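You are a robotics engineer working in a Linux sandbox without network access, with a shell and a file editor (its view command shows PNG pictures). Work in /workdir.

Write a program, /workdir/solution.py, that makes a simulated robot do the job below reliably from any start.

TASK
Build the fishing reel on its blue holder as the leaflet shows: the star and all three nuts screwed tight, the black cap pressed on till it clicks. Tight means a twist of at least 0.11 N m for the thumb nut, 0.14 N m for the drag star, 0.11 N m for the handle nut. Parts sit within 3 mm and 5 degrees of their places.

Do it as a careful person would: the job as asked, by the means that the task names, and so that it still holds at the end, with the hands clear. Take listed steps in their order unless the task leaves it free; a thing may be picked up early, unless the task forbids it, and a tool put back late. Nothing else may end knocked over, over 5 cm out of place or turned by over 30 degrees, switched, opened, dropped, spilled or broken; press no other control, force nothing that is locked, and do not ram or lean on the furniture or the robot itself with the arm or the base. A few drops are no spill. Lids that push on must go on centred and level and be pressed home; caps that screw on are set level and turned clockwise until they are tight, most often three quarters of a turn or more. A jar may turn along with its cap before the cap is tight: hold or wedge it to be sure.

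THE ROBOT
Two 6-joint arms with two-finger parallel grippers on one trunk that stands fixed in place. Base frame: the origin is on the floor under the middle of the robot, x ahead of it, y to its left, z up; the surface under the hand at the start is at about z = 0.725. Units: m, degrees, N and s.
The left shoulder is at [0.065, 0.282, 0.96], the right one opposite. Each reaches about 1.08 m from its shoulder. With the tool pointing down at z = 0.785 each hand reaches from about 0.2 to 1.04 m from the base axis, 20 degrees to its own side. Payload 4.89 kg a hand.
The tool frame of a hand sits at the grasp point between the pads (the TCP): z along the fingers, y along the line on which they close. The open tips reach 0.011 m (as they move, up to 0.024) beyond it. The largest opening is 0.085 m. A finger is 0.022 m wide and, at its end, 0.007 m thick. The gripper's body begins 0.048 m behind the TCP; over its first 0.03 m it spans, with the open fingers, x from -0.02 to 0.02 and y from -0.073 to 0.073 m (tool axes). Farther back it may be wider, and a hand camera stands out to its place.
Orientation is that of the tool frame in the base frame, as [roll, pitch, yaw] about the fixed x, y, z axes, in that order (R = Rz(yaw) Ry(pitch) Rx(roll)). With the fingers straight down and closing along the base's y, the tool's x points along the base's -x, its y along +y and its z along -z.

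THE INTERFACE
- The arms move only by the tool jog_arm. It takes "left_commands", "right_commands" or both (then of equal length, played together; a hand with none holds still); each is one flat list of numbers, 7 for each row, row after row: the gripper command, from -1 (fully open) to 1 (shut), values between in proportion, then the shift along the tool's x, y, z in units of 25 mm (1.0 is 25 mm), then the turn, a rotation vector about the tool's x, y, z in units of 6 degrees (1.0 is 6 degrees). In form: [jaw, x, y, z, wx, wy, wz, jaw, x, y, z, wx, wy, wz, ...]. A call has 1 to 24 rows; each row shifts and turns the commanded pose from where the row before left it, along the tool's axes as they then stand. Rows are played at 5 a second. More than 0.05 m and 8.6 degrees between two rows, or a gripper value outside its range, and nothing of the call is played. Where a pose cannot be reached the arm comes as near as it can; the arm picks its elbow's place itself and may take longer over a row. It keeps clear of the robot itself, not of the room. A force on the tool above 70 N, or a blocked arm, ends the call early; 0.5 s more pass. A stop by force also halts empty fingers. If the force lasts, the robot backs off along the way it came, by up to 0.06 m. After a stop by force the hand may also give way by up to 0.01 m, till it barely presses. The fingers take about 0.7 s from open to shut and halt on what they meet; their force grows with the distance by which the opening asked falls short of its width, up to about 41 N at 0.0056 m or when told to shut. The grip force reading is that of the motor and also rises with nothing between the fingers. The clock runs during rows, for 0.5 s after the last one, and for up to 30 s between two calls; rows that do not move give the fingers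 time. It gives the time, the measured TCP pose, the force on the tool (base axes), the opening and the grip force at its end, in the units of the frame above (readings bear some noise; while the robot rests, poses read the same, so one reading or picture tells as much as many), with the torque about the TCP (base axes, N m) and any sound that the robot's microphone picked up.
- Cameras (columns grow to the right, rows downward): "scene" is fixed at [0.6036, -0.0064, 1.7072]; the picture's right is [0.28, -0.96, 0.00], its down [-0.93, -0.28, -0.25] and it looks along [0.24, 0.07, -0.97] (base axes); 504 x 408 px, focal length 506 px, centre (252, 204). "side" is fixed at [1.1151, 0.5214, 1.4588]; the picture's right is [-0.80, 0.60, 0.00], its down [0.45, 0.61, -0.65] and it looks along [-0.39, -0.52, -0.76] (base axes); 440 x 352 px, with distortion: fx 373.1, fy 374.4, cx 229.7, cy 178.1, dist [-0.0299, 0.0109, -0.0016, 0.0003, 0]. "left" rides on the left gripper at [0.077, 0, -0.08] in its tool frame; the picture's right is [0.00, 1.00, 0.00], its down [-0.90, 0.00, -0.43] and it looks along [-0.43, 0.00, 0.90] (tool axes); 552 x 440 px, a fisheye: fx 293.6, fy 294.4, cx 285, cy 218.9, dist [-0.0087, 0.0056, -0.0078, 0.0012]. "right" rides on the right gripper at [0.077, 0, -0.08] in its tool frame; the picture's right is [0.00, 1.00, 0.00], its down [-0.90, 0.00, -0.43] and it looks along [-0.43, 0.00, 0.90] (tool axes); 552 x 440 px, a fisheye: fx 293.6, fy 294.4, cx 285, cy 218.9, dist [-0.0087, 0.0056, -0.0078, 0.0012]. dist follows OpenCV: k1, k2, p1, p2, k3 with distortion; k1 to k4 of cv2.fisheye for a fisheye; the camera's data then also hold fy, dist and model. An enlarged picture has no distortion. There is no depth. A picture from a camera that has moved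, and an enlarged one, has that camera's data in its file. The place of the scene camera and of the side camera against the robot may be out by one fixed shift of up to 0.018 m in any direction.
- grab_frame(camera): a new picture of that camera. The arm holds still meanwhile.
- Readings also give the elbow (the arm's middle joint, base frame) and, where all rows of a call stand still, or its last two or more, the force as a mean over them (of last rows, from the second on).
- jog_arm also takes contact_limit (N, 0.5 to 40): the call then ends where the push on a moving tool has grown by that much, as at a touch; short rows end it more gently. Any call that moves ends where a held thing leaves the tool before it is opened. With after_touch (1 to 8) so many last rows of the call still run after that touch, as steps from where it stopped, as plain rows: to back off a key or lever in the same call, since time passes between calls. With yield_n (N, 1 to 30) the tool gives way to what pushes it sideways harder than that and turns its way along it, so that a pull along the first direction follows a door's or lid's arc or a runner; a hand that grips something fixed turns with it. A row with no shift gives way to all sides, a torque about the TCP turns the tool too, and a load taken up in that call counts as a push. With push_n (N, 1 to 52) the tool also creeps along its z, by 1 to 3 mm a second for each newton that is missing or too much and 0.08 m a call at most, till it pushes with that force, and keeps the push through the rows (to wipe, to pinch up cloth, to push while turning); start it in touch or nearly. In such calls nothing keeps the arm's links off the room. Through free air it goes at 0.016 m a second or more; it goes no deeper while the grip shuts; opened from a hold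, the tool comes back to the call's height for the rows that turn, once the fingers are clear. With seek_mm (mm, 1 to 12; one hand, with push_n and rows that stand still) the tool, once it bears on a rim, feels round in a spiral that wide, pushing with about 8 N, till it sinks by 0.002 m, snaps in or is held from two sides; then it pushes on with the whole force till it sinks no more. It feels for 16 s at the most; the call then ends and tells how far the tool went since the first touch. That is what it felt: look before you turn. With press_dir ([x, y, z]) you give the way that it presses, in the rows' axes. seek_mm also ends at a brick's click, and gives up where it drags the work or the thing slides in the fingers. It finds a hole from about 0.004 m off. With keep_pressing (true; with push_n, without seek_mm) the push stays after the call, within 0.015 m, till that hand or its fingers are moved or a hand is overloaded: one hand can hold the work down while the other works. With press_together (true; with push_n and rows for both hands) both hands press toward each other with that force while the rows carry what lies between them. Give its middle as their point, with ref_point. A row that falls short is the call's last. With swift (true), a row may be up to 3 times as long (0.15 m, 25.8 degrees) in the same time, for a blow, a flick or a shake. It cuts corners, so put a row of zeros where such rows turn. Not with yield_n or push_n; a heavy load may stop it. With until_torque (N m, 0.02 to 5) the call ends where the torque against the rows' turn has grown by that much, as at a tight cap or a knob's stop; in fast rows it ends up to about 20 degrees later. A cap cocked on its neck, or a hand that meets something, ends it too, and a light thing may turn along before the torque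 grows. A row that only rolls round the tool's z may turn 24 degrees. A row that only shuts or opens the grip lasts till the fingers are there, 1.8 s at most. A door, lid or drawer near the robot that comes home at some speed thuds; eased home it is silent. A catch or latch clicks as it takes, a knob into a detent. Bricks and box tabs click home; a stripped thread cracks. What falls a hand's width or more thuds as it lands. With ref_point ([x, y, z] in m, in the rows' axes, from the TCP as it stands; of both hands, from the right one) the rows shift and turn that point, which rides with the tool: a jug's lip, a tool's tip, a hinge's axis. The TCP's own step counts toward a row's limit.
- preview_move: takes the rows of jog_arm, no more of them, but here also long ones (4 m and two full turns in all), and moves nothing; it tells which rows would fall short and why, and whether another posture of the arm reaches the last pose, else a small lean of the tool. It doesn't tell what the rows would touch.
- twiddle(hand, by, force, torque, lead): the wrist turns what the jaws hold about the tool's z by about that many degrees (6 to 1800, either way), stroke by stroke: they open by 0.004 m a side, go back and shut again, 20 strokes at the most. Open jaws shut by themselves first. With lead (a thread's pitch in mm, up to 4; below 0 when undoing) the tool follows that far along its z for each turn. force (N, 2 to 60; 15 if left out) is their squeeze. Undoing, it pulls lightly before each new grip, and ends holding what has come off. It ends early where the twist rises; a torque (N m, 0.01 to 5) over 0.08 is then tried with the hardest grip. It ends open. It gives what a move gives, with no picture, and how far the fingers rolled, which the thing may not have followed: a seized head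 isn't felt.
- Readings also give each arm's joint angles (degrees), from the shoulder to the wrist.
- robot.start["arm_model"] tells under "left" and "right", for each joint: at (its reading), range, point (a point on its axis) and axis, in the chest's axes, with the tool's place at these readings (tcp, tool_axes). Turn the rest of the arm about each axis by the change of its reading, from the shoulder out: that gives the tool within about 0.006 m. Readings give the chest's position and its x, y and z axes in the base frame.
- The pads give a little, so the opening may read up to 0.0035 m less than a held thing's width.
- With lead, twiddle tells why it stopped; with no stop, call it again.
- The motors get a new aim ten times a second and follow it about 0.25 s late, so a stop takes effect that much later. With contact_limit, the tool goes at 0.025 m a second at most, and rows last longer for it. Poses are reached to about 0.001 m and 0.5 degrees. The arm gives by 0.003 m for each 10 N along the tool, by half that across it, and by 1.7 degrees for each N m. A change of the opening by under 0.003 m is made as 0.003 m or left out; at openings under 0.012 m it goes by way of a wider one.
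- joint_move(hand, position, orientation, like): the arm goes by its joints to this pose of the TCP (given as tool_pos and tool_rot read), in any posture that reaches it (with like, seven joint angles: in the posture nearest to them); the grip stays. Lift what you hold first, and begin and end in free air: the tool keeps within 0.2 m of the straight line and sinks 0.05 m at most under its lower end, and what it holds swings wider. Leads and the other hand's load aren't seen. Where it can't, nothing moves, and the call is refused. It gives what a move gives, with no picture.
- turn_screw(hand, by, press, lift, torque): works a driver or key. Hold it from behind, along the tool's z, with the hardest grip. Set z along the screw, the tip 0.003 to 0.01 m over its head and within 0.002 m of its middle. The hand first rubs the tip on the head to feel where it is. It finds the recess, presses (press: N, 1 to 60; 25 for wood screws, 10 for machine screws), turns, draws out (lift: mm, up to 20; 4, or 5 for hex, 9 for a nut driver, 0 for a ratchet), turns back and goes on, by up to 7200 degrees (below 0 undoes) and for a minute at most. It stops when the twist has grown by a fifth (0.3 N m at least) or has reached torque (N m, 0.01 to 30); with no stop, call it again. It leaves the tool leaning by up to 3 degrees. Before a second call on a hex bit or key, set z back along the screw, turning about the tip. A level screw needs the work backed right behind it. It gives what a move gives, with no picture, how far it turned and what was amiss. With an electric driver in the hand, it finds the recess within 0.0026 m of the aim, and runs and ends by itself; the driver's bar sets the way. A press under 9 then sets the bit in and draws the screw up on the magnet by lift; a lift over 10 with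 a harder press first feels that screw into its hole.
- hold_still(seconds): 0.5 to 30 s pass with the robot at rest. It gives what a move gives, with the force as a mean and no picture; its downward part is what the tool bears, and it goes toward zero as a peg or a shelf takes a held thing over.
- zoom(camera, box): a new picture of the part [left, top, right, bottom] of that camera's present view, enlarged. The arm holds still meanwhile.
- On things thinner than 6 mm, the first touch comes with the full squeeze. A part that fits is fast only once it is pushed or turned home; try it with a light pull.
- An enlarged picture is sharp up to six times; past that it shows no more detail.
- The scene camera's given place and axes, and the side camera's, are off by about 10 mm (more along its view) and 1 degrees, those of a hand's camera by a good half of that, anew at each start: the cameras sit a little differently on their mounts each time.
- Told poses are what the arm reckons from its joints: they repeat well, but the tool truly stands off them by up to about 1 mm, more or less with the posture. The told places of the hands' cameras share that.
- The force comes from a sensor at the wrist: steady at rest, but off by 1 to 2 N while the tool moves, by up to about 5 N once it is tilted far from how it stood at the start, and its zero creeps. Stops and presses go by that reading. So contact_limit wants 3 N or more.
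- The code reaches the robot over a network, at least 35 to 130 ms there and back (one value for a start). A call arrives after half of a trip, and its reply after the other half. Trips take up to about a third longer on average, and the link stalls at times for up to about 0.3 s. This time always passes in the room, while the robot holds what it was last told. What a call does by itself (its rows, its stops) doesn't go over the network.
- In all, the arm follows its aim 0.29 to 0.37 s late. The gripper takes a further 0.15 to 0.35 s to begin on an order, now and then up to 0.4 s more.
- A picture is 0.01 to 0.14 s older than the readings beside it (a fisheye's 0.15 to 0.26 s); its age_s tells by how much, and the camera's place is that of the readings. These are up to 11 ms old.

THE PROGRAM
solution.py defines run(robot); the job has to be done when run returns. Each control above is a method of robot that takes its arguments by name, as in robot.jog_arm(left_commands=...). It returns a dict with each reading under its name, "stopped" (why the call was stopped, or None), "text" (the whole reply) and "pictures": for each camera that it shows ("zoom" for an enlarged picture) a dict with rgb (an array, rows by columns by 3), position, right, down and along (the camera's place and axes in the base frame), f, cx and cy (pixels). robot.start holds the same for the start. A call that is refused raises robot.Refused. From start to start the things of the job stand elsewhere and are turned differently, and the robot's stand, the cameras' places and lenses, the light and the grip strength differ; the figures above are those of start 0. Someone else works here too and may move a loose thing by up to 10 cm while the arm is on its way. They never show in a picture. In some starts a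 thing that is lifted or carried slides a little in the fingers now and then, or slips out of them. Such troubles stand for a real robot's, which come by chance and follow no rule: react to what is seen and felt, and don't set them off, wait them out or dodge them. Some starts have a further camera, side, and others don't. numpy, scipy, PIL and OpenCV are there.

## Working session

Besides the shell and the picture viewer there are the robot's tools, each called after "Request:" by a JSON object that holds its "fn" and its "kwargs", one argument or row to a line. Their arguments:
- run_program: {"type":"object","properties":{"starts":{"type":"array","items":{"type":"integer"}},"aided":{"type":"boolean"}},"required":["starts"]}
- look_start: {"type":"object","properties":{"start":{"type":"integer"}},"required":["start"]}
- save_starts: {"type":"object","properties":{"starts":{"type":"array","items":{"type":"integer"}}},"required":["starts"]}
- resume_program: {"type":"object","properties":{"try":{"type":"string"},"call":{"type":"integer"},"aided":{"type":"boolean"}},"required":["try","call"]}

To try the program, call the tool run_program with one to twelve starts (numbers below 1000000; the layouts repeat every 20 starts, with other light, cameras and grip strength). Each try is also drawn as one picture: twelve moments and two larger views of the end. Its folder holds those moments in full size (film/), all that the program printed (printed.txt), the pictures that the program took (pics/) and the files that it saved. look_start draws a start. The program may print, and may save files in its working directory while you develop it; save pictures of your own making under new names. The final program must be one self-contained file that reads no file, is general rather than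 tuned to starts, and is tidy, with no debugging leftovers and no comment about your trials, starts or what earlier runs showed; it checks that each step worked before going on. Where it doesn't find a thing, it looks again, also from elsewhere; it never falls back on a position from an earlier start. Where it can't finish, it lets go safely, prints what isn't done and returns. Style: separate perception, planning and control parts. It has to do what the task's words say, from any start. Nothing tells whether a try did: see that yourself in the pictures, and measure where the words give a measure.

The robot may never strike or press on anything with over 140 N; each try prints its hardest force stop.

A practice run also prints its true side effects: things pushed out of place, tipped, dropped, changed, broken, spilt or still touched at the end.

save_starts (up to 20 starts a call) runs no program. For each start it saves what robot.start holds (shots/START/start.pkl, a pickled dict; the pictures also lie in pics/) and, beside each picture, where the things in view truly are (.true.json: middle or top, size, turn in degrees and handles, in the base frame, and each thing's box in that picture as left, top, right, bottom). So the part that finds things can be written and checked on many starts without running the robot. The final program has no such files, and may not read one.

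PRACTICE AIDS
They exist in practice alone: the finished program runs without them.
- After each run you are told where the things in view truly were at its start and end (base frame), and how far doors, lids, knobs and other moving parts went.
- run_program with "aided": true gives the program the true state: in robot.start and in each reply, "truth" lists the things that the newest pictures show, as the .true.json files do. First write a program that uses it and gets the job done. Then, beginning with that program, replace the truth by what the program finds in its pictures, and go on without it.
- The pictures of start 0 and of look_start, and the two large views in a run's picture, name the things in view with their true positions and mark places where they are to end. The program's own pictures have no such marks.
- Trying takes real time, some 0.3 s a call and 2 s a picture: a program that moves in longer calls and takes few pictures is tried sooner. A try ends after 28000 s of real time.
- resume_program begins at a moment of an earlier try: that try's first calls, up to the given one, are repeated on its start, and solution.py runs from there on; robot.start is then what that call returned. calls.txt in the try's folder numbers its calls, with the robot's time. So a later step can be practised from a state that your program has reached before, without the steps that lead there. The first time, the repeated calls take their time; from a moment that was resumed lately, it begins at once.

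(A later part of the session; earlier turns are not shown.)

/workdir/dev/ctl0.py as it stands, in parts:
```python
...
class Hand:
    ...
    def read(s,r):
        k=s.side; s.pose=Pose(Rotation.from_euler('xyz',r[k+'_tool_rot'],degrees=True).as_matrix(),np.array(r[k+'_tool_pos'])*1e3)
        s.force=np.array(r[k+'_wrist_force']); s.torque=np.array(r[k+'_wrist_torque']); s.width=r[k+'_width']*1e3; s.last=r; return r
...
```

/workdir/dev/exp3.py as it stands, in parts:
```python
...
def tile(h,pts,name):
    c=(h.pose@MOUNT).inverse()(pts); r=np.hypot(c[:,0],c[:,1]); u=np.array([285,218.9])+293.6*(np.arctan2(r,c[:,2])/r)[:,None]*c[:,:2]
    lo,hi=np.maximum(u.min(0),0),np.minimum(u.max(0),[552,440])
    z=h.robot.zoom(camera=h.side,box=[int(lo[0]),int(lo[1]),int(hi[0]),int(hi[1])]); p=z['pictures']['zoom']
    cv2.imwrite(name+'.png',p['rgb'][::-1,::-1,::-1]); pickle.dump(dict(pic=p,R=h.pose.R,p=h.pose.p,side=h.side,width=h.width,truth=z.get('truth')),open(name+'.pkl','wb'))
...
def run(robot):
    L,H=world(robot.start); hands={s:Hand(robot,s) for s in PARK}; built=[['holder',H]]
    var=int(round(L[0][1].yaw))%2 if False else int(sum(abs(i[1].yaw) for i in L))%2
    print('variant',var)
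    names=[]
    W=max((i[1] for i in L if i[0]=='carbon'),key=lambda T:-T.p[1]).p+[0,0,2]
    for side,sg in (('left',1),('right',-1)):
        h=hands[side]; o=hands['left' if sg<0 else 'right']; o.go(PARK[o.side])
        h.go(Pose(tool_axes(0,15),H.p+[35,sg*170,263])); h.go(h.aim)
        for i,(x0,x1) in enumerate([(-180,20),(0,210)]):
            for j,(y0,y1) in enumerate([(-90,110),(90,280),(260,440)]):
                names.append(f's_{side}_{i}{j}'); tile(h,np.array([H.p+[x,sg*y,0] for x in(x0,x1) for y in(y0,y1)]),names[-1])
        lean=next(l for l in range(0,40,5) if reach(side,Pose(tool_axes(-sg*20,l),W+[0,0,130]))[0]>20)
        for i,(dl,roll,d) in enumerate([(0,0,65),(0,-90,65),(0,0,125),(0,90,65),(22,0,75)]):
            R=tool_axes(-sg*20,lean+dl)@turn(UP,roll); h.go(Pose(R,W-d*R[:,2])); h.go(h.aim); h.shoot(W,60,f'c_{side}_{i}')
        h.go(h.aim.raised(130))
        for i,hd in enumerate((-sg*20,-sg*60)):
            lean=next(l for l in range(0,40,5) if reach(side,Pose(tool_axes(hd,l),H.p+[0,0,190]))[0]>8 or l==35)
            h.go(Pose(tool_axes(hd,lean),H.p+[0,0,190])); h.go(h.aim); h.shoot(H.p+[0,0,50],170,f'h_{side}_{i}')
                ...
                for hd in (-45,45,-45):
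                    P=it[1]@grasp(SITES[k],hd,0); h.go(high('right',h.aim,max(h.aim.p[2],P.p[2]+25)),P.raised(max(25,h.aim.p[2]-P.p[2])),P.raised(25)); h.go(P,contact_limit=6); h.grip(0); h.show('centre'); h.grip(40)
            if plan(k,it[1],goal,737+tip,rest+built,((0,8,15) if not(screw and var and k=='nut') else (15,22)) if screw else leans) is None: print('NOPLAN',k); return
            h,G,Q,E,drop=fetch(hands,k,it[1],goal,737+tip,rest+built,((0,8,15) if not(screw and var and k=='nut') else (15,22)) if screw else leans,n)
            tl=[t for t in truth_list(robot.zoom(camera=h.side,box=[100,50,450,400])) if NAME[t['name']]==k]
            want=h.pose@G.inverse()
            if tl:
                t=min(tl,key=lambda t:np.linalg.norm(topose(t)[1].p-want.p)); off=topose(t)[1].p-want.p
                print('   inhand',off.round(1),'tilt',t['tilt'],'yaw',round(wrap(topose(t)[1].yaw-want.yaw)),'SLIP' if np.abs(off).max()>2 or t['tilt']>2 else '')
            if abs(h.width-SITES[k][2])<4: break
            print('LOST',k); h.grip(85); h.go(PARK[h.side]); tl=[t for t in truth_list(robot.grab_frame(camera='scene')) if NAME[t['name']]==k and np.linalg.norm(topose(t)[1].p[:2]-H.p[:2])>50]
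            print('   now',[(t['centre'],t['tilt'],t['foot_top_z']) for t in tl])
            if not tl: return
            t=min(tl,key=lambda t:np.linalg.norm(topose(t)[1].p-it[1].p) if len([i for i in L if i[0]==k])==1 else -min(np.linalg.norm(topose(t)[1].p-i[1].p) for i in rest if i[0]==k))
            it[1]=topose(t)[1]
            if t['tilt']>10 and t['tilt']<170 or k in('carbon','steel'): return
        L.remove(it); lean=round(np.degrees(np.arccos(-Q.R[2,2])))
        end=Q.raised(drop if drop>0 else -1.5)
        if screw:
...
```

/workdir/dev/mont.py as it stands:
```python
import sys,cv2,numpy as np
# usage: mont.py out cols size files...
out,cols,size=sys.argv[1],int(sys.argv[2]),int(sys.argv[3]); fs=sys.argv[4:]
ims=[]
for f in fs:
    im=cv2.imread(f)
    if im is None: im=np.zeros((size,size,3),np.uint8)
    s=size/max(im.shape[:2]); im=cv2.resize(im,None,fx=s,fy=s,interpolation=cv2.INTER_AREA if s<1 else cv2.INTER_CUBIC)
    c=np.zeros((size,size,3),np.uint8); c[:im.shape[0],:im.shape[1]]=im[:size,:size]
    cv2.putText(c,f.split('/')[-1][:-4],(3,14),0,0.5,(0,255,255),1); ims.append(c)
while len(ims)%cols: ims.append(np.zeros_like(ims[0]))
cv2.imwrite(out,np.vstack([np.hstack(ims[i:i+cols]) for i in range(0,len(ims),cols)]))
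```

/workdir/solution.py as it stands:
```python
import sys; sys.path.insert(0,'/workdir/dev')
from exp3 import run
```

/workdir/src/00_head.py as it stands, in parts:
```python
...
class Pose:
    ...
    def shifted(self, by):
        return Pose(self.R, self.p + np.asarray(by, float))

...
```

```bash
cd /workdir; for s in 4 6 12 18; do echo "#### $s"; grep -v '^ *$' runs/012_start$s/printed.txt | cut -c1-210 | tail -12; done; echo '### 9'; grep -v '^ *$' runs/012_start9/printed.txt | cut -c1-170 | grep -E '^(==|in|   |STUCK|MISM)'
```

```text
#### 4
over           t=101/142 p=[789.7  76.1 923.6] d=[-0.3  0.1 -0.5] a=0.3 F=[ 0.3 -0.1 -1. ] T=[0.   0.03 0.01] w=9.7 g=32.1  
   inhand [0.6 0.5 0.1] tilt 0 yaw 0 
/workdir/dev/exp3.py:98: RuntimeWarning: invalid value encountered in arccos
  L.remove(it); lean=round(np.degrees(np.arccos(-Q.R[2,2])))
Traceback (most recent call last):
  File "/workdir/dev/exp3.py", line 120, in run
    try: _run(robot)
         ~~~~^^^^^^^
  File "/workdir/dev/exp3.py", line 98, in run
    L.remove(it); lean=round(np.degrees(np.arccos(-Q.R[2,2])))
                       ~~~~~^^^^^^^^^^^^^^^^^^^^^^^^^^^^^^^^^^
ValueError: cannot convert float NaN to integer
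#### 6
over           t=82/104 p=[789.6  -0.2 902.2] d=[-0.4 -0.2  0.4] a=0.2 F=[-0.1 -0.1 -0.7] T=[ 0.   -0.01  0.02] w=55.1 g=33.5  
   inhand [ 0.5  0.3 -0.4] tilt 0 yaw 0 
/workdir/dev/exp3.py:98: RuntimeWarning: invalid value encountered in arccos
  L.remove(it); lean=round(np.degrees(np.arccos(-Q.R[2,2])))
Traceback (most recent call last):
  File "/workdir/dev/exp3.py", line 120, in run
    try: _run(robot)
         ~~~~^^^^^^^
  File "/workdir/dev/exp3.py", line 98, in run
    L.remove(it); lean=round(np.degrees(np.arccos(-Q.R[2,2])))
                       ~~~~~^^^^^^^^^^^^^^^^^^^^^^^^^^^^^^^^^^
ValueError: cannot convert float NaN to integer
#### 12
over           t=89/113 p=[789.8  -0.2 902.4] d=[-0.2 -0.2  0.6] a=0.2 F=[ 0.  -1.  -0.9] T=[0.16 0.   0.01] w=55.2 g=32.0  
   inhand [ 0.1 -0.9 -0.6] tilt 0 yaw 0 
/workdir/dev/exp3.py:98: RuntimeWarning: invalid value encountered in arccos
  L.remove(it); lean=round(np.degrees(np.arccos(-Q.R[2,2])))
Traceback (most recent call last):
  File "/workdir/dev/exp3.py", line 120, in run
    try: _run(robot)
         ~~~~^^^^^^^
  File "/workdir/dev/exp3.py", line 98, in run
    L.remove(it); lean=round(np.degrees(np.arccos(-Q.R[2,2])))
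                       ~~~~~^^^^^^^^^^^^^^^^^^^^^^^^^^^^^^^^^^
ValueError: cannot convert float NaN to integer
#### 18
variant 0
blue None
== 0 spool left lean 0 pickheading -10 place 0 drop 0.0
down           t=78/91 p=[824.7 121.  790.2] d=[-0.3 -1.   0.4] a=0.3 F=[0.  0.2 0.4] T=[-0.04 -0.01  0.01] w=65.3 g=0.0  
grip           t=80/98 p=[824.7 121.1 790.3] d=[-0.3 -0.9  0.5] a=0.3 F=[-0.1  0.   0.1] T=[-0.01 -0.03  0.02] w=54.3 g=42.8  
lift           t=81/102 p=[824.3 121.2 815.3] d=[-0.7 -0.8  0.5] a=0.3 F=[ 0.5  0.1 -1.5] T=[-0.01  0.08 -0.01] w=54.3 g=42.7  
over           t=84/107 p=[789.7  -0.3 902. ] d=[-0.3 -0.3  0.2] a=0.2 F=[ 0.1  0.3 -1.8] T=[-0.05  0.02  0.01] w=54.1 g=41.3  
   inhand [ 0.3  0.1 -6.2] tilt 0 yaw 2 SLIP
in 5.5         t=88/118 p=[790.1  -0.5 819.3] d=[0. 0. 0.] a=0.0 F=[ 0.2  0.6 -0.2] T=[-0.1  -0.01  0.03] w=54.1 g=41.9 stopped in row 18 (left hand): the force on the tool changed by as much as was asked; the 
in 5.5         t=90/125 p=[790.1  -0.5 819.3] d=[0. 0. 0.] a=0.0 F=[-0.2  0.3  0.7] T=[-0.05 -0.02  0.02] w=54.1 g=41.3 stopped in row 2 (left hand): the force on the tool changed by as much as was asked; the c
in 5.5         t=91/132 p=[790.1  -0.5 819.3] d=[0. 0. 0.] a=0.0 F=[-0.3  0.4  1. ] T=[-0.08 -0.08  0.02] w=54.1 g=41.4 stopped in row 2 (left hand): the force on the tool changed by as much as was asked; the c
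STUCK
### 9
== 0 spool left lean 0 pickheading -10 place 0 drop 0.0
   inhand [-0.3  0.3 -1.4] tilt 0 yaw -2 
in 0.7         t=90/120 p=[790.5  -0.2 814.5] d=[ 0.5 -0.2  2.2] a=0.1 F=[-1.1  1.   3.9] T=[-0.14  0.07 -0.02] w=55.6 g=39.8  
== 1 plate left lean 0 pickheading -20 place -20 drop 0.0
   inhand [-0.5  0.1 -0.1] tilt 0 yaw 0 
in 0.1         t=110/156 p=[790.2 -24.6 871.7] d=[0. 0. 0.] a=0.0 F=[0.2 0.4 1. ] T=[-0.06  0.01  0.01] w=9.6 g=41.4 stopped in row 11 (left hand): the force on the tool 
== 2 ratchet right lean 15 pickheading 30 place 50 drop 3.5
   inhand [-1.2 -1.7 -0.3] tilt 1 yaw 11 
in 3.3         t=136/205 p=[787.3 -27.  839.9] d=[-0.2 -0.  -0.2] a=0.2 F=[-0.1  0.5 -0.6] T=[ 0.01 -0.03 -0.02] w=25.6 g=40.4  
== 3 pinion left lean 8 pickheading 10 place -70 drop 0.0
   inhand [-0.2  0.7 -0.7] tilt 0 yaw 0 
in 22.9        t=157/249 p=[789.4   1.5 868.8] d=[0. 0. 0.] a=0.0 F=[ 0.  -0.2 -0.2] T=[ 0.03 -0.02  0.01] w=12.7 g=40.3 stopped in row 4 (left hand): the force on the to
in 0.7         t=159/257 p=[789.3   2.3 846.6] d=[0.  0.3 2.2] a=0.3 F=[-1.4 -0.7  4.4] T=[-0.01  0.01  0.02] w=12.7 g=40.9  
== 4 gear left lean 0 pickheading 0 place -60 drop 0.0
   inhand [-0.9  0.6 -0.2] tilt 0 yaw 0 
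in 48.9        t=178/290 p=[790.2 -23.2 892.3] d=[0. 0. 0.] a=0.0 F=[-0.3  0.5  0. ] T=[-0.13  0.    0.01] w=34.1 g=40.2 stopped in row 8 (left hand): the force on the to
in 0.1         t=182/304 p=[789.1 -24.3 843.5] d=[-0.9 -0.3  1.6] a=0.1 F=[1.  0.7 2.6] T=[0.07 0.08 0.01] w=34.1 g=41.0  
== 5 carbon left lean 0 pickheading 0 place -60 drop 6.0
   inhand [-0.2 -0.2  0.3] tilt 0 yaw 0 
in 6.1         t=200/339 p=[789.1 -23.6 854.9] d=[-0.9  0.4  0.1] a=0.3 F=[1.2 0.2 1. ] T=[-0.02  0.15  0.01] w=30.0 g=41.4  
== 6 steel left lean 0 pickheading -10 place -50 drop 6.0
   inhand [ 1.  -0.5  0.1] tilt 0 yaw 0 
    try: _run(robot)
         ~~~~^^^^^^^
    L.remove(it); lean=round(np.degrees(np.arccos(-Q.R[2,2])))
                       ~~~~~^^^^^^^^^^^^^^^^^^^^^^^^^^^^^^^^^^
```

```bash
cd /workdir; for s in 4 6 9 12 13 18 19; do d=runs/012_start$s; echo $s $(stat -c %y $d/solution.py | cut -c12-19) $(stat -c %y $d/s_left_00.pkl | cut -c12-19) $(stat -c %y $d/printed.txt | cut -c12-19) $(stat -c %y $d/film.png | cut -c12-19) $(grep -m1 blue $d/printed.txt) $(grep -m1 variant $d/printed.txt) $(grep -E '^over' $d/printed.txt | tail -1 | cut -c15-30); done; grep -h -E 'inhand' runs/012_start*/printed.txt; python dev/mont.py tmp/m.png 4 400 runs/012_start18/s_right_*.png runs/012_start18/s_left_*.png
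```

```text
4 22:10:46 22:10:52 22:13:11 00:00:00 blue [816.65952129 170.46221419 746. ] variant 0 t=101/142 p=[78
6 22:11:17 22:11:24 22:13:05 00:00:00 blue [692.81339915 -76.79859703 746. ] variant 1 t=82/104 p=[789
9 22:11:18 22:11:25 22:17:25 00:00:00 blue [704.93482432 -66.68144349 746. ] variant 0 t=215/365 p=[78
12 22:10:47 22:10:52 22:12:42 00:00:00 blue [ 683.41407919 -149.88485959 746. ] variant 0 t=89/113 p=[789
13 22:11:16 22:11:23 22:13:11 00:00:00 blue [741.35529599 39.9314529 746. ] variant 0 t=87/112 p=[789
18 22:10:45 22:10:50 22:12:59 00:00:00 blue None variant 0 t=84/107 p=[789
19 22:10:46 22:10:52 22:12:36 00:00:00 blue [705.19444336 38.20423528 746. ] variant 1 t=84/107 p=[790
   inhand [ 0.1 -0.9 -0.6] tilt 0 yaw 0 
   inhand [ 0.2  0.5 -0.4] tilt 0 yaw 0 
   inhand [ 0.3  0.1 -6.2] tilt 0 yaw 2 SLIP
   inhand [-0.1 -0.1  0.1] tilt 0 yaw 0 
   inhand [-0.2 -0.1  0.7] tilt 0 yaw 0 
   inhand [0.6 0.5 0.1] tilt 0 yaw 0 
   inhand [ 0.5  0.3 -0.4] tilt 0 yaw 0 
   inhand [-0.3  0.3 -1.4] tilt 0 yaw -2 
   inhand [-0.5  0.1 -0.1] tilt 0 yaw 0 
   inhand [-1.2 -1.7 -0.3] tilt 1 yaw 11 
   inhand [-0.2  0.7 -0.7] tilt 0 yaw 0 
   inhand [-0.9  0.6 -0.2] tilt 0 yaw 0 
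   inhand [-0.2 -0.2  0.3] tilt 0 yaw 0 
   inhand [ 1.  -0.5  0.1] tilt 0 yaw 0 
```

View /workdir/tmp/m.png

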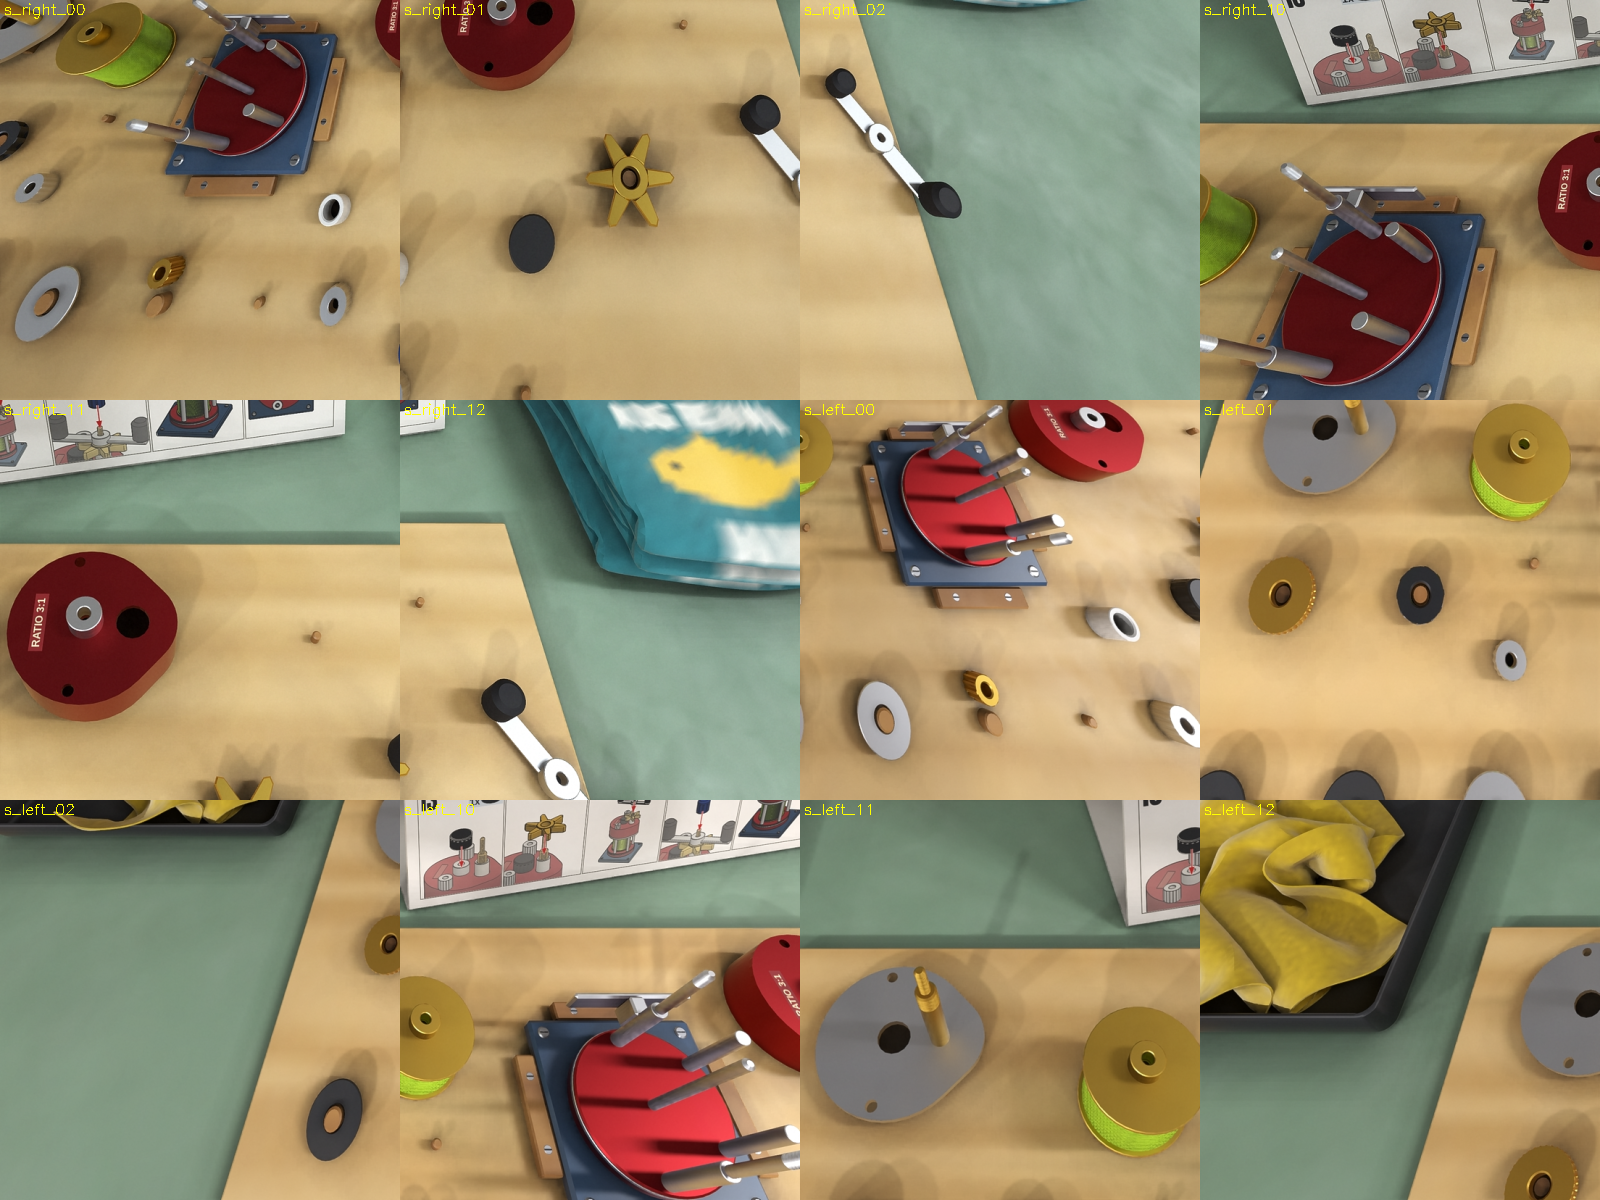

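```bash
cd /workdir; python - <<'E'
s=open('dev/exp3.py').read()
s=s.replace("np.arccos(-Q.R[2,2])","np.arccos(min(1,-Q.R[2,2]))")
s=s.replace("""'SLIP' if np.abs(off).max()>2 or t['tilt']>2 else '')
""","""'SLIP' if np.abs(off).max()>2 or t['tilt']>2 else '')
                if 2.5<np.abs(off).max()<15: Q=Q.shifted(-off*(np.abs(off)>1.5)); h.go(h.aim.shifted(-off*(np.abs(off)>1.5)))
""")
s=s.replace("[(-180,20),(0,210)]","[(-210,-20),(-20,170)]").replace("[(-90,110),(90,280),(260,440)]","[(-60,120),(90,280),(220,400)]")
s=s.replace("""    lo,hi=np.maximum(u.min(0),0),np.minimum(u.max(0),[552,440])
""","""    m=(u.min(0)+u.max(0))/2; r=(u.max(0)-u.min(0)).max()/2; lo,hi=np.maximum(m-r,0),np.minimum(m+r,[552,440])
""")
open('dev/exp3.py','w').write(s)
E
python - <<'E'
import pickle
for n in ['00','01','02','10','11','12']:
    d=pickle.load(open(f'/workdir/runs/012_start18/s_right_{n}.pkl','rb')); p=d['pic']; print(p['rgb'].shape,round(p['f']),round(p['cx']),round(p['cy']))
E
```

```text
(552, 552, 3) 479 -94 688
(552, 552, 3) 642 323 746
(552, 552, 3) 484 698 703
(552, 552, 3) 675 -95 514
(552, 552, 3) 817 323 515
(552, 552, 3) 699 702 521
```

Request:
{"fn": "run_program", "kwargs": {
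  "starts": [4,6,9,12,18,19],
  "aided": true
}}

```text
start 4: the program ran to its end; ended at 121 s after 113 calls; force stops 0; side effects: reel plate is still touched; picture: runs/013_start4/film.png
truly, at the start (base frame, m): braid spool middle [0.855, 0.225, 0.765], turned -90.0 degrees; drive plate middle [0.85, 0.341, 0.786], turned -90.0 degrees; pinion middle [0.666, -0.018, 0.744], turned 97.0 degrees; ratchet wheel middle [0.76, 0.28, 0.745], turned -90.0 degrees; main gear middle [0.76, 0.355, 0.747], turned -90.0 degrees; carbon washer middle [0.68, 0.37, 0.746], turned -90.0 degrees; steel washer middle [0.68, 0.246, 0.746], turned -90.0 degrees; carbon washer middle [0.68, 0.308, 0.746], turned -90.0 degrees; steel washer middle [0.68, 0.184, 0.746], turned -90.0 degrees; spacer sleeve middle [0.702, 0.128, 0.747], turned -38.0 degrees; side cover middle [0.874, -0.008, 0.757], turned -91.0 degrees; crank handle middle [0.751, -0.18, 0.751], turned 9.0 degrees; thumb nut middle [0.692, -0.058, 0.743], turned 173.0 degrees; thumb nut middle [0.72, 0.207, 0.743], turned -169.0 degrees; spool cap middle [0.709, -0.114, 0.744], turned -99.0 degrees; drag star middle [0.76, -0.105, 0.746], turned -90.0 degrees
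truly, at the end (base frame, m): braid spool middle [0.79, 0.1, 0.789], turned -90.0 degrees; drive plate middle [0.791, 0.096, 0.893], turned -85.0 degrees; pinion middle [0.666, -0.018, 0.744], turned 97.0 degrees; ratchet wheel middle [0.76, 0.28, 0.745], turned -90.0 degrees; main gear middle [0.76, 0.355, 0.747], turned -90.0 degrees; carbon washer middle [0.68, 0.37, 0.746], turned -90.0 degrees; steel washer middle [0.68, 0.246, 0.746], turned -90.0 degrees; carbon washer middle [0.68, 0.308, 0.746], turned -90.0 degrees; steel washer middle [0.68, 0.184, 0.746], turned -90.0 degrees; spacer sleeve middle [0.702, 0.128, 0.747], turned -37.0 degrees; side cover middle [0.874, -0.009, 0.757], turned -91.0 degrees; crank handle middle [0.751, -0.18, 0.751], turned 9.0 degrees; thumb nut middle [0.692, -0.058, 0.743], turned 173.0 degrees; thumb nut middle [0.72, 0.207, 0.743], turned -169.0 degrees; spool cap middle [0.709, -0.114, 0.744], turned -99.0 degrees; drag star middle [0.76, -0.105, 0.746], turned -90.0 degrees

start 6: the program ran to its end; ended at 474 s after 347 calls; force stops 0; side effects: none; picture: runs/013_start6/film.png
truly, at the start (base frame, m): braid spool middle [0.855, 0.125, 0.765], turned -90.0 degrees; drive plate middle [0.85, 0.241, 0.786], turned -90.0 degrees; pinion middle [0.759, 0.087, 0.744], turned -176.0 degrees; ratchet wheel middle [0.76, 0.18, 0.745], turned -90.0 degrees; main gear middle [0.76, 0.255, 0.747], turned -90.0 degrees; carbon washer middle [0.68, 0.27, 0.746], turned -90.0 degrees; steel washer middle [0.68, 0.146, 0.746], turned -90.0 degrees; carbon washer middle [0.68, 0.208, 0.746], turned -90.0 degrees; steel washer middle [0.68, 0.084, 0.746], turned -90.0 degrees; spacer sleeve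 middle [0.695, -0.015, 0.747], turned 31.0 degrees; side cover middle [0.838, -0.152, 0.757], turned 88.0 degrees; crank handle middle [0.871, -0.288, 0.751], turned 61.0 degrees; thumb nut middle [0.723, 0.113, 0.743], turned -168.0 degrees; thumb nut middle [0.698, -0.115, 0.743], turned -65.0 degrees; spool cap middle [0.769, -0.301, 0.744], turned -88.0 degrees; drag star middle [0.76, -0.205, 0.746], turned -90.0 degrees
truly, at the end (base frame, m): braid spool middle [0.788, -0.001, 0.789], turned -80.0 degrees; drive plate middle [0.788, -0.005, 0.848], turned -90.0 degrees; pinion middle [0.788, -0.001, 0.824], turned 177.0 degrees; ratchet wheel middle [0.788, -0.025, 0.816], turned -69.0 degrees; main gear middle [0.788, -0.026, 0.825], turned -150.0 degrees; carbon washer middle [0.787, -0.025, 0.831], turned -134.0 degrees; steel washer middle [0.788, -0.025, 0.833], turned -126.0 degrees; carbon washer middle [0.788, -0.025, 0.834], turned -127.0 degrees; steel washer middle [0.788, -0.025, 0.836], turned -123.0 degrees; spacer sleeve middle [0.788, -0.025, 0.847], turned 32.0 degrees; side cover middle [0.789, -0.004, 0.833], turned -90.0 degrees; crank handle middle [0.87, -0.289, 0.751], turned 61.0 degrees; thumb nut middle [0.755, 0.005, 0.852], turned -172.0 degrees; thumb nut middle [0.697, -0.116, 0.743], turned -65.0 degrees; spool cap middle [0.79, -0.003, 0.857], turned -109.0 degrees; drag star middle [0.788, -0.025, 0.868], turned -53.0 degrees

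start 9: the program ran to its end; ended at 114 s after 94 calls; force stops 0; side effects: none; picture: runs/013_start9/film.png
truly, at the start (base frame, m): braid spool middle [0.836, 0.134, 0.765], turned -14.0 degrees; drive plate middle [0.85, 0.241, 0.786], turned -90.0 degrees; pinion middle [0.713, 0.033, 0.744], turned 138.0 degrees; ratchet wheel middle [0.76, 0.18, 0.745], turned -90.0 degrees; main gear middle [0.76, 0.255, 0.747], turned -90.0 degrees; carbon washer middle [0.68, 0.27, 0.746], turned -90.0 degrees; steel washer middle [0.68, 0.146, 0.746], turned -90.0 degrees; carbon washer middle [0.68, 0.208, 0.746], turned -90.0 degrees; steel washer middle [0.68, 0.084, 0.746], turned -90.0 degrees; spacer sleeve middle [0.776, 0.128, 0.747], turned 96.0 degrees; side cover middle [0.848, -0.131, 0.757], turned -90.0 degrees; crank handle middle [0.771, -0.265, 0.751], turned -11.0 degrees; thumb nut middle [0.669, -0.015, 0.743], turned 83.0 degrees; thumb nut middle [0.885, -0.059, 0.743], turned -178.0 degrees; spool cap middle [0.895, -0.308, 0.744], turned 154.0 degrees; drag star middle [0.76, -0.205, 0.746], turned -90.0 degrees
truly, at the end (base frame, m): braid spool middle [0.79, 0.0, 0.789], turned -4.0 degrees; drive plate middle [0.951, 0.155, 0.736], turned -83.0 degrees; pinion middle [0.713, 0.033, 0.744], turned 138.0 degrees; ratchet wheel middle [0.76, 0.18, 0.745], turned -90.0 degrees; main gear middle [0.76, 0.255, 0.747], turned -90.0 degrees; carbon washer middle [0.68, 0.27, 0.746], turned -90.0 degrees; steel washer middle [0.68, 0.146, 0.746], turned -90.0 degrees; carbon washer middle [0.68, 0.208, 0.746], turned -90.0 degrees; steel washer middle [0.68, 0.084, 0.746], turned -90.0 degrees; spacer sleeve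 middle [0.776, 0.128, 0.747], turned 96.0 degrees; side cover middle [0.848, -0.132, 0.757], turned -90.0 degrees; crank handle middle [0.771, -0.265, 0.751], turned -11.0 degrees; thumb nut middle [0.669, -0.015, 0.743], turned 83.0 degrees; thumb nut middle [0.885, -0.059, 0.743], turned -178.0 degrees; spool cap middle [0.895, -0.308, 0.744], turned 154.0 degrees; drag star middle [0.76, -0.205, 0.746], turned -90.0 degrees

start 12: the program ran to its end; ended at 316 s after 254 calls; force stops 0; side effects: reel cover is still touched; picture: runs/013_start12/film.png
truly, at the start (base frame, m): braid spool middle [0.855, 0.125, 0.765], turned -90.0 degrees; drive plate middle [0.85, 0.242, 0.786], turned -90.0 degrees; pinion middle [0.867, 0.039, 0.744], turned -161.0 degrees; ratchet wheel middle [0.76, 0.18, 0.745], turned -90.0 degrees; main gear middle [0.76, 0.255, 0.747], turned -90.0 degrees; carbon washer middle [0.68, 0.27, 0.746], turned -90.0 degrees; steel washer middle [0.68, 0.146, 0.746], turned -90.0 degrees; carbon washer middle [0.68, 0.208, 0.746], turned -90.0 degrees; steel washer middle [0.68, 0.084, 0.746], turned -90.0 degrees; spacer sleeve middle [0.701, -0.075, 0.747], turned 69.0 degrees; side cover middle [0.738, -0.306, 0.757], turned 124.0 degrees; crank handle middle [0.853, -0.186, 0.751], turned -105.0 degrees; thumb nut middle [0.663, -0.012, 0.743], turned -147.0 degrees; thumb nut middle [0.871, -0.013, 0.743], turned -116.0 degrees; spool cap middle [0.796, -0.145, 0.744], turned -172.0 degrees; drag star middle [0.76, -0.205, 0.746], turned -90.0 degrees
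truly, at the end (base frame, m): braid spool middle [0.79, 0.0, 0.789], turned -79.0 degrees; drive plate middle [0.79, -0.003, 0.848], turned -90.0 degrees; pinion middle [0.791, 0.001, 0.824], turned 113.0 degrees; ratchet wheel middle [0.79, -0.023, 0.816], turned -68.0 degrees; main gear middle [0.79, -0.023, 0.825], turned -149.0 degrees; carbon washer middle [0.791, -0.023, 0.831], turned -149.0 degrees; steel washer middle [0.79, -0.023, 0.833], turned -125.0 degrees; carbon washer middle [0.791, -0.023, 0.834], turned -129.0 degrees; steel washer middle [0.79, -0.023, 0.836], turned -123.0 degrees; spacer sleeve middle [0.79, -0.023, 0.848], turned 68.0 degrees; side cover middle [0.79, -0.004, 0.847], turned -89.0 degrees; crank handle middle [0.853, -0.186, 0.751], turned -105.0 degrees; thumb nut middle [0.663, -0.012, 0.743], turned -147.0 degrees; thumb nut middle [0.871, -0.013, 0.743], turned -116.0 degrees; spool cap middle [0.796, -0.145, 0.744], turned -172.0 degrees; drag star middle [0.76, -0.205, 0.746], turned -90.0 degrees

start 18: the program ran to its end; ended at 291 s after 249 calls; force stops 0; side effects: reel cover is still touched; picture: runs/013_start18/film.png
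truly, at the start (base frame, m): braid spool middle [0.825, 0.122, 0.765], turned 93.0 degrees; drive plate middle [0.85, 0.241, 0.786], turned -90.0 degrees; pinion middle [0.692, 0.021, 0.744], turned 8.0 degrees; ratchet wheel middle [0.76, 0.18, 0.745], turned -90.0 degrees; main gear middle [0.76, 0.255, 0.747], turned -90.0 degrees; carbon washer middle [0.68, 0.27, 0.746], turned -90.0 degrees; steel washer middle [0.68, 0.146, 0.746], turned -90.0 degrees; carbon washer middle [0.68, 0.208, 0.746], turned -90.0 degrees; steel washer middle [0.68, 0.084, 0.746], turned -90.0 degrees; spacer sleeve middle [0.721, -0.078, 0.747], turned -170.0 degrees; side cover middle [0.848, -0.131, 0.757], turned -90.0 degrees; crank handle middle [0.756, -0.309, 0.751], turned -146.0 degrees; thumb nut middle [0.733, 0.134, 0.743], turned -137.0 degrees; thumb nut middle [0.678, -0.088, 0.743], turned -90.0 degrees; spool cap middle [0.732, -0.151, 0.744], turned -126.0 degrees; drag star middle [0.76, -0.205, 0.746], turned -90.0 degrees
truly, at the end (base frame, m): braid spool middle [0.79, 0.0, 0.789], turned 103.0 degrees; drive plate middle [0.79, -0.004, 0.848], turned -90.0 degrees; pinion middle [0.79, 0.001, 0.824], turned -47.0 degrees; ratchet wheel middle [0.79, -0.024, 0.816], turned -69.0 degrees; main gear middle [0.791, -0.025, 0.825], turned -150.0 degrees; carbon washer middle [0.791, -0.025, 0.831], turned -150.0 degrees; steel washer middle [0.791, -0.024, 0.833], turned -127.0 degrees; carbon washer middle [0.791, -0.025, 0.834], turned -124.0 degrees; steel washer middle [0.791, -0.024, 0.836], turned -125.0 degrees; spacer sleeve middle [0.791, -0.024, 0.847], turned -170.0 degrees; side cover middle [0.79, -0.004, 0.849], turned -87.0 degrees;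 crank handle middle [0.756, -0.309, 0.751], turned -146.0 degrees; thumb nut middle [0.733, 0.134, 0.743], turned -137.0 degrees; thumb nut middle [0.678, -0.088, 0.743], turned -90.0 degrees; spool cap middle [0.732, -0.151, 0.744], turned -126.0 degrees; drag star middle [0.76, -0.205, 0.746], turned -90.0 degrees

start 19: the program ran to its end; ended at 309 s after 248 calls; force stops 0; side effects: reel cover is still touched; picture: runs/013_start19/film.png
truly, at the start (base frame, m): braid spool middle [0.855, 0.175, 0.765], turned -90.0 degrees; drive plate middle [0.85, 0.291, 0.786], turned -90.0 degrees; pinion middle [0.876, 0.077, 0.744], turned 170.0 degrees; ratchet wheel middle [0.76, 0.23, 0.745], turned -90.0 degrees; main gear middle [0.76, 0.305, 0.747], turned -90.0 degrees; carbon washer middle [0.68, 0.32, 0.746], turned -90.0 degrees; steel washer middle [0.68, 0.196, 0.746], turned -90.0 degrees; carbon washer middle [0.68, 0.258, 0.746], turned -90.0 degrees; steel washer middle [0.68, 0.134, 0.746], turned -90.0 degrees; spacer sleeve middle [0.752, -0.037, 0.747], turned 166.0 degrees; side cover middle [0.869, -0.076, 0.757], turned 150.0 degrees; crank handle middle [0.775, -0.253, 0.751], turned 33.0 degrees; thumb nut middle [0.796, 0.183, 0.743], turned 1.0 degrees; thumb nut middle [0.694, -0.025, 0.743], turned -178.0 degrees; spool cap middle [0.889, -0.262, 0.744], turned -55.0 degrees; drag star middle [0.76, -0.155, 0.746], turned -90.0 degrees
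truly, at the end (base frame, m): braid spool middle [0.79, 0.05, 0.789], turned -80.0 degrees; drive plate middle [0.79, 0.046, 0.848], turned -90.0 degrees; pinion middle [0.79, 0.05, 0.824], turned 98.0 degrees; ratchet wheel middle [0.79, 0.026, 0.816], turned -70.0 degrees; main gear middle [0.79, 0.026, 0.825], turned -151.0 degrees; carbon washer middle [0.79, 0.026, 0.831], turned -151.0 degrees; steel washer middle [0.79, 0.026, 0.833], turned -87.0 degrees; carbon washer middle [0.79, 0.026, 0.834], turned -141.0 degrees; steel washer middle [0.79, 0.026, 0.836], turned -71.0 degrees; spacer sleeve middle [0.79, 0.026, 0.847], turned 126.0 degrees; side cover middle [0.791, 0.046, 0.849], turned -87.0 degrees; crank handle middle [0.775, -0.253, 0.751], turned 33.0 degrees; thumb nut middle [0.796, 0.183, 0.743], turned 1.0 degrees; thumb nut middle [0.694, -0.025, 0.743], turned -178.0 degrees; spool cap middle [0.889, -0.262, 0.744], turned -55.0 degrees; drag star middle [0.76, -0.155, 0.746], turned -90.0 degrees
```

```bash
cd /workdir; f(){ grep -v '^ *$' runs/013_start$1/printed.txt | sed 's/stopped in row/row/; s/(right hand): the force on the tool changed.*/touch/; s/(left hand): the force on the tool changed.*/touch/' | cut -c1-200; }; for s in 4 9 12 18 19; do echo "#### $s"; f $s | grep -B30 -E 'STUCK|LOST|Traceback|NOPLAN' -A2 | tac | sed '/^==/q' | tac | grep -vE '^(down|lift)'; done; grep -E 'SLIP' runs/013*/printed.txt
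```

```text
#### 4
== 1 plate left lean 0 pickheading 0 place -38 drop 0.0
grip           t=112/113 p=[872.9 276.3 799.4] d=[1.3 0.5 3.8] a=0.8 F=[0.  1.3 7.5] T=[0.39 0.03 0.  ] w=9.9 g=31.5  
over           t=116/121 p=[790.7  75.8 923.6] d=[ 0.7 -0.2 -0.5] a=0.2 F=[ 0.1  0.2 -0.6] T=[-0.05 -0.01  0.01] w=9.7 g=31.4  
   inhand [-2.9  0.8  5.1] tilt 3 yaw 5 SLIP
in 40.2        t=119/128 p=[793.6  75.4 906.8] d=[0. 0. 0.] a=0.0 F=[-0.1 -0.5  0.5] T=[ 0.03 -0.12  0.  ] w=9.7 g=32.3 row 5 touch
in 40.0        t=120/134 p=[793.4  75.2 906.6] d=[0. 0. 0.] a=0.0 F=[-0.3 -0.3  0.5] T=[ 0.03 -0.1   0.  ] w=9.7 g=31.4 row 3 touch
in 39.9        t=121/140 p=[793.5  75.1 906.5] d=[0. 0. 0.] a=0.0 F=[ 0.1 -0.1  1.5] T=[ 0.1  -0.13 -0.01] w=9.7 g=32.0 row 4 touch
STUCK
#### 9
== 1 plate left lean 0 pickheading -20 place -20 drop 0.0
grip           t=104/113 p=[848.3 221.3 809.6] d=[-1.7  0.3 -0. ] a=0.2 F=[-1.   0.4  0.1] T=[-0.07 -0.13  0.  ] w=9.6 g=40.9  
over           t=108/120 p=[815.8  85.9 967.7] d=[-0.2 -0.3 -0.2] a=0.1 F=[-0.2 -0.1  0.3] T=[ 0.03 -0.04  0.01] w=0.0 g=33.2  
   inhand [ 134.6   48.3 -230.2] tilt 130 yaw 7 SLIP
LOST plate
   now [([0.951, 0.155, 0.736], 130, [0.675, 0.797])]
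#### 12
== 10 cover right lean 0 pickheading -60 place 86 drop 0.0
grip           t=301/466 p=[ 739.7 -308.8  794.8] d=[-0.3  0.1  1.1] a=0.3 F=[-0.2  0.3  0.5] T=[-0.02 -0.03  0.03] w=17.9 g=31.6  
over           t=309/475 p=[790.2   0.7 953.2] d=[0.2 0.7 0.5] a=0.3 F=[-0.1  0.1  0.1] T=[-0.02  0.    0.02] w=17.9 g=32.0  
   inhand [-0.2  2.1 -1.5] tilt 0 yaw 0 SLIP
in 13.3        t=313/485 p=[790.4   0.3 883. ] d=[0. 0. 0.] a=0.0 F=[-1.  -0.2  1.3] T=[-0.03 -0.07 -0.04] w=17.9 g=31.5 row 17 touch
in 13.2        t=314/496 p=[790.4   0.3 882.9] d=[0. 0. 0.] a=0.0 F=[-0.5 -0.2  0.5] T=[ 0.02 -0.13 -0.01] w=17.9 g=31.6 row 3 touch
in 13.0        t=316/509 p=[790.4   0.3 882.7] d=[0. 0. 0.] a=0.0 F=[-0.4  0.5  0.6] T=[-0.05 -0.09 -0.04] w=17.9 g=31.6 row 3 touch
STUCK
#### 18
== 10 cover right lean 0 pickheading 80 place 80 drop 0.0
grip           t=280/434 p=[ 848.3 -128.   794. ] d=[ 0.3 -0.5  0.3] a=0.2 F=[0.3 0.2 0.8] T=[0.   0.   0.01] w=17.7 g=42.9  
over           t=284/441 p=[789.7  -0.5 952.9] d=[-0.3 -0.5  0.2] a=0.2 F=[ 0.  -0.2  0. ] T=[0.03 0.01 0.02] w=17.7 g=42.3  
   inhand [-0.1  1.  -6.2] tilt 2 yaw 4 SLIP
in 12.6        t=289/453 p=[790.4   0.7 888.5] d=[0. 0. 0.] a=0.0 F=[-0.1  2.1 -0.7] T=[ 0.07 -0.2  -0.02] w=17.7 g=42.9 row 17 touch
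in 12.4        t=290/463 p=[790.4   0.7 888.3] d=[0. 0. 0.] a=0.0 F=[-0.7  3.1 -0.3] T=[ 0.17 -0.14 -0.04] w=17.7 g=42.9 row 3 touch
in 12.2        t=291/474 p=[790.4   0.7 888.1] d=[0. 0. 0.] a=0.0 F=[-1.6  2.9  0.7] T=[ 0.06 -0.12 -0.05] w=17.7 g=42.5 row 3 touch
STUCK
#### 19
== 10 cover right lean 0 pickheading -40 place 80 drop 0.0
grip           t=295/418 p=[872.6 -77.1 794.2] d=[0.6 0.6 0.5] a=0.2 F=[0.3 1.3 0.8] T=[-0.17  0.03  0.  ] w=17.6 g=20.6  
over           t=302/427 p=[790.7  49.9 952.8] d=[ 0.7 -0.1  0.1] a=0.2 F=[ 0.3  0.9 -0.2] T=[-0.11  0.04  0.  ] w=17.6 g=21.1  
   inhand [ 0.2  0.4 -0.1] tilt 0 yaw 0 
in 14.7        t=306/440 p=[790.5  51.3 884.4] d=[0. 0. 0.] a=0.0 F=[0.9 2.3 0.1] T=[ 0.02 -0.03 -0.04] w=17.6 g=20.8 row 16 touch
in 13.6        t=307/452 p=[790.4  51.1 883.3] d=[0. 0. 0.] a=0.0 F=[-0.5  0.4 -0.7] T=[-0.02 -0.02  0.01] w=17.6 g=20.8 row 3 touch
in 13.3        t=309/464 p=[790.6  51.4 883. ] d=[0. 0. 0.] a=0.0 F=[0.8 1.7 0.5] T=[ 0.08  0.1  -0.01] w=17.6 g=20.8 row 4 touch
STUCK
runs/013_start12/printed.txt:   inhand [ 0.3  1.7 -2.6] tilt 0 yaw 1 SLIP
runs/013_start12/printed.txt:   inhand [ 0.5  0.7 -2.5] tilt 0 yaw -1 SLIP
runs/013_start12/printed.txt:   inhand [-0.2  2.1 -1.5] tilt 0 yaw 0 SLIP
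runs/013_start18/printed.txt:   inhand [-0.1  1.  -6.2] tilt 2 yaw 4 SLIP
runs/013_start4/printed.txt:   inhand [  24.5   21.5 -172.2] tilt 10 yaw 38 SLIP
runs/013_start4/printed.txt:   inhand [-2.9  0.8  5.1] tilt 3 yaw 5 SLIP
runs/013_start9/printed.txt:   inhand [ 134.6   48.3 -230.2] tilt 130 yaw 7 SLIP
```

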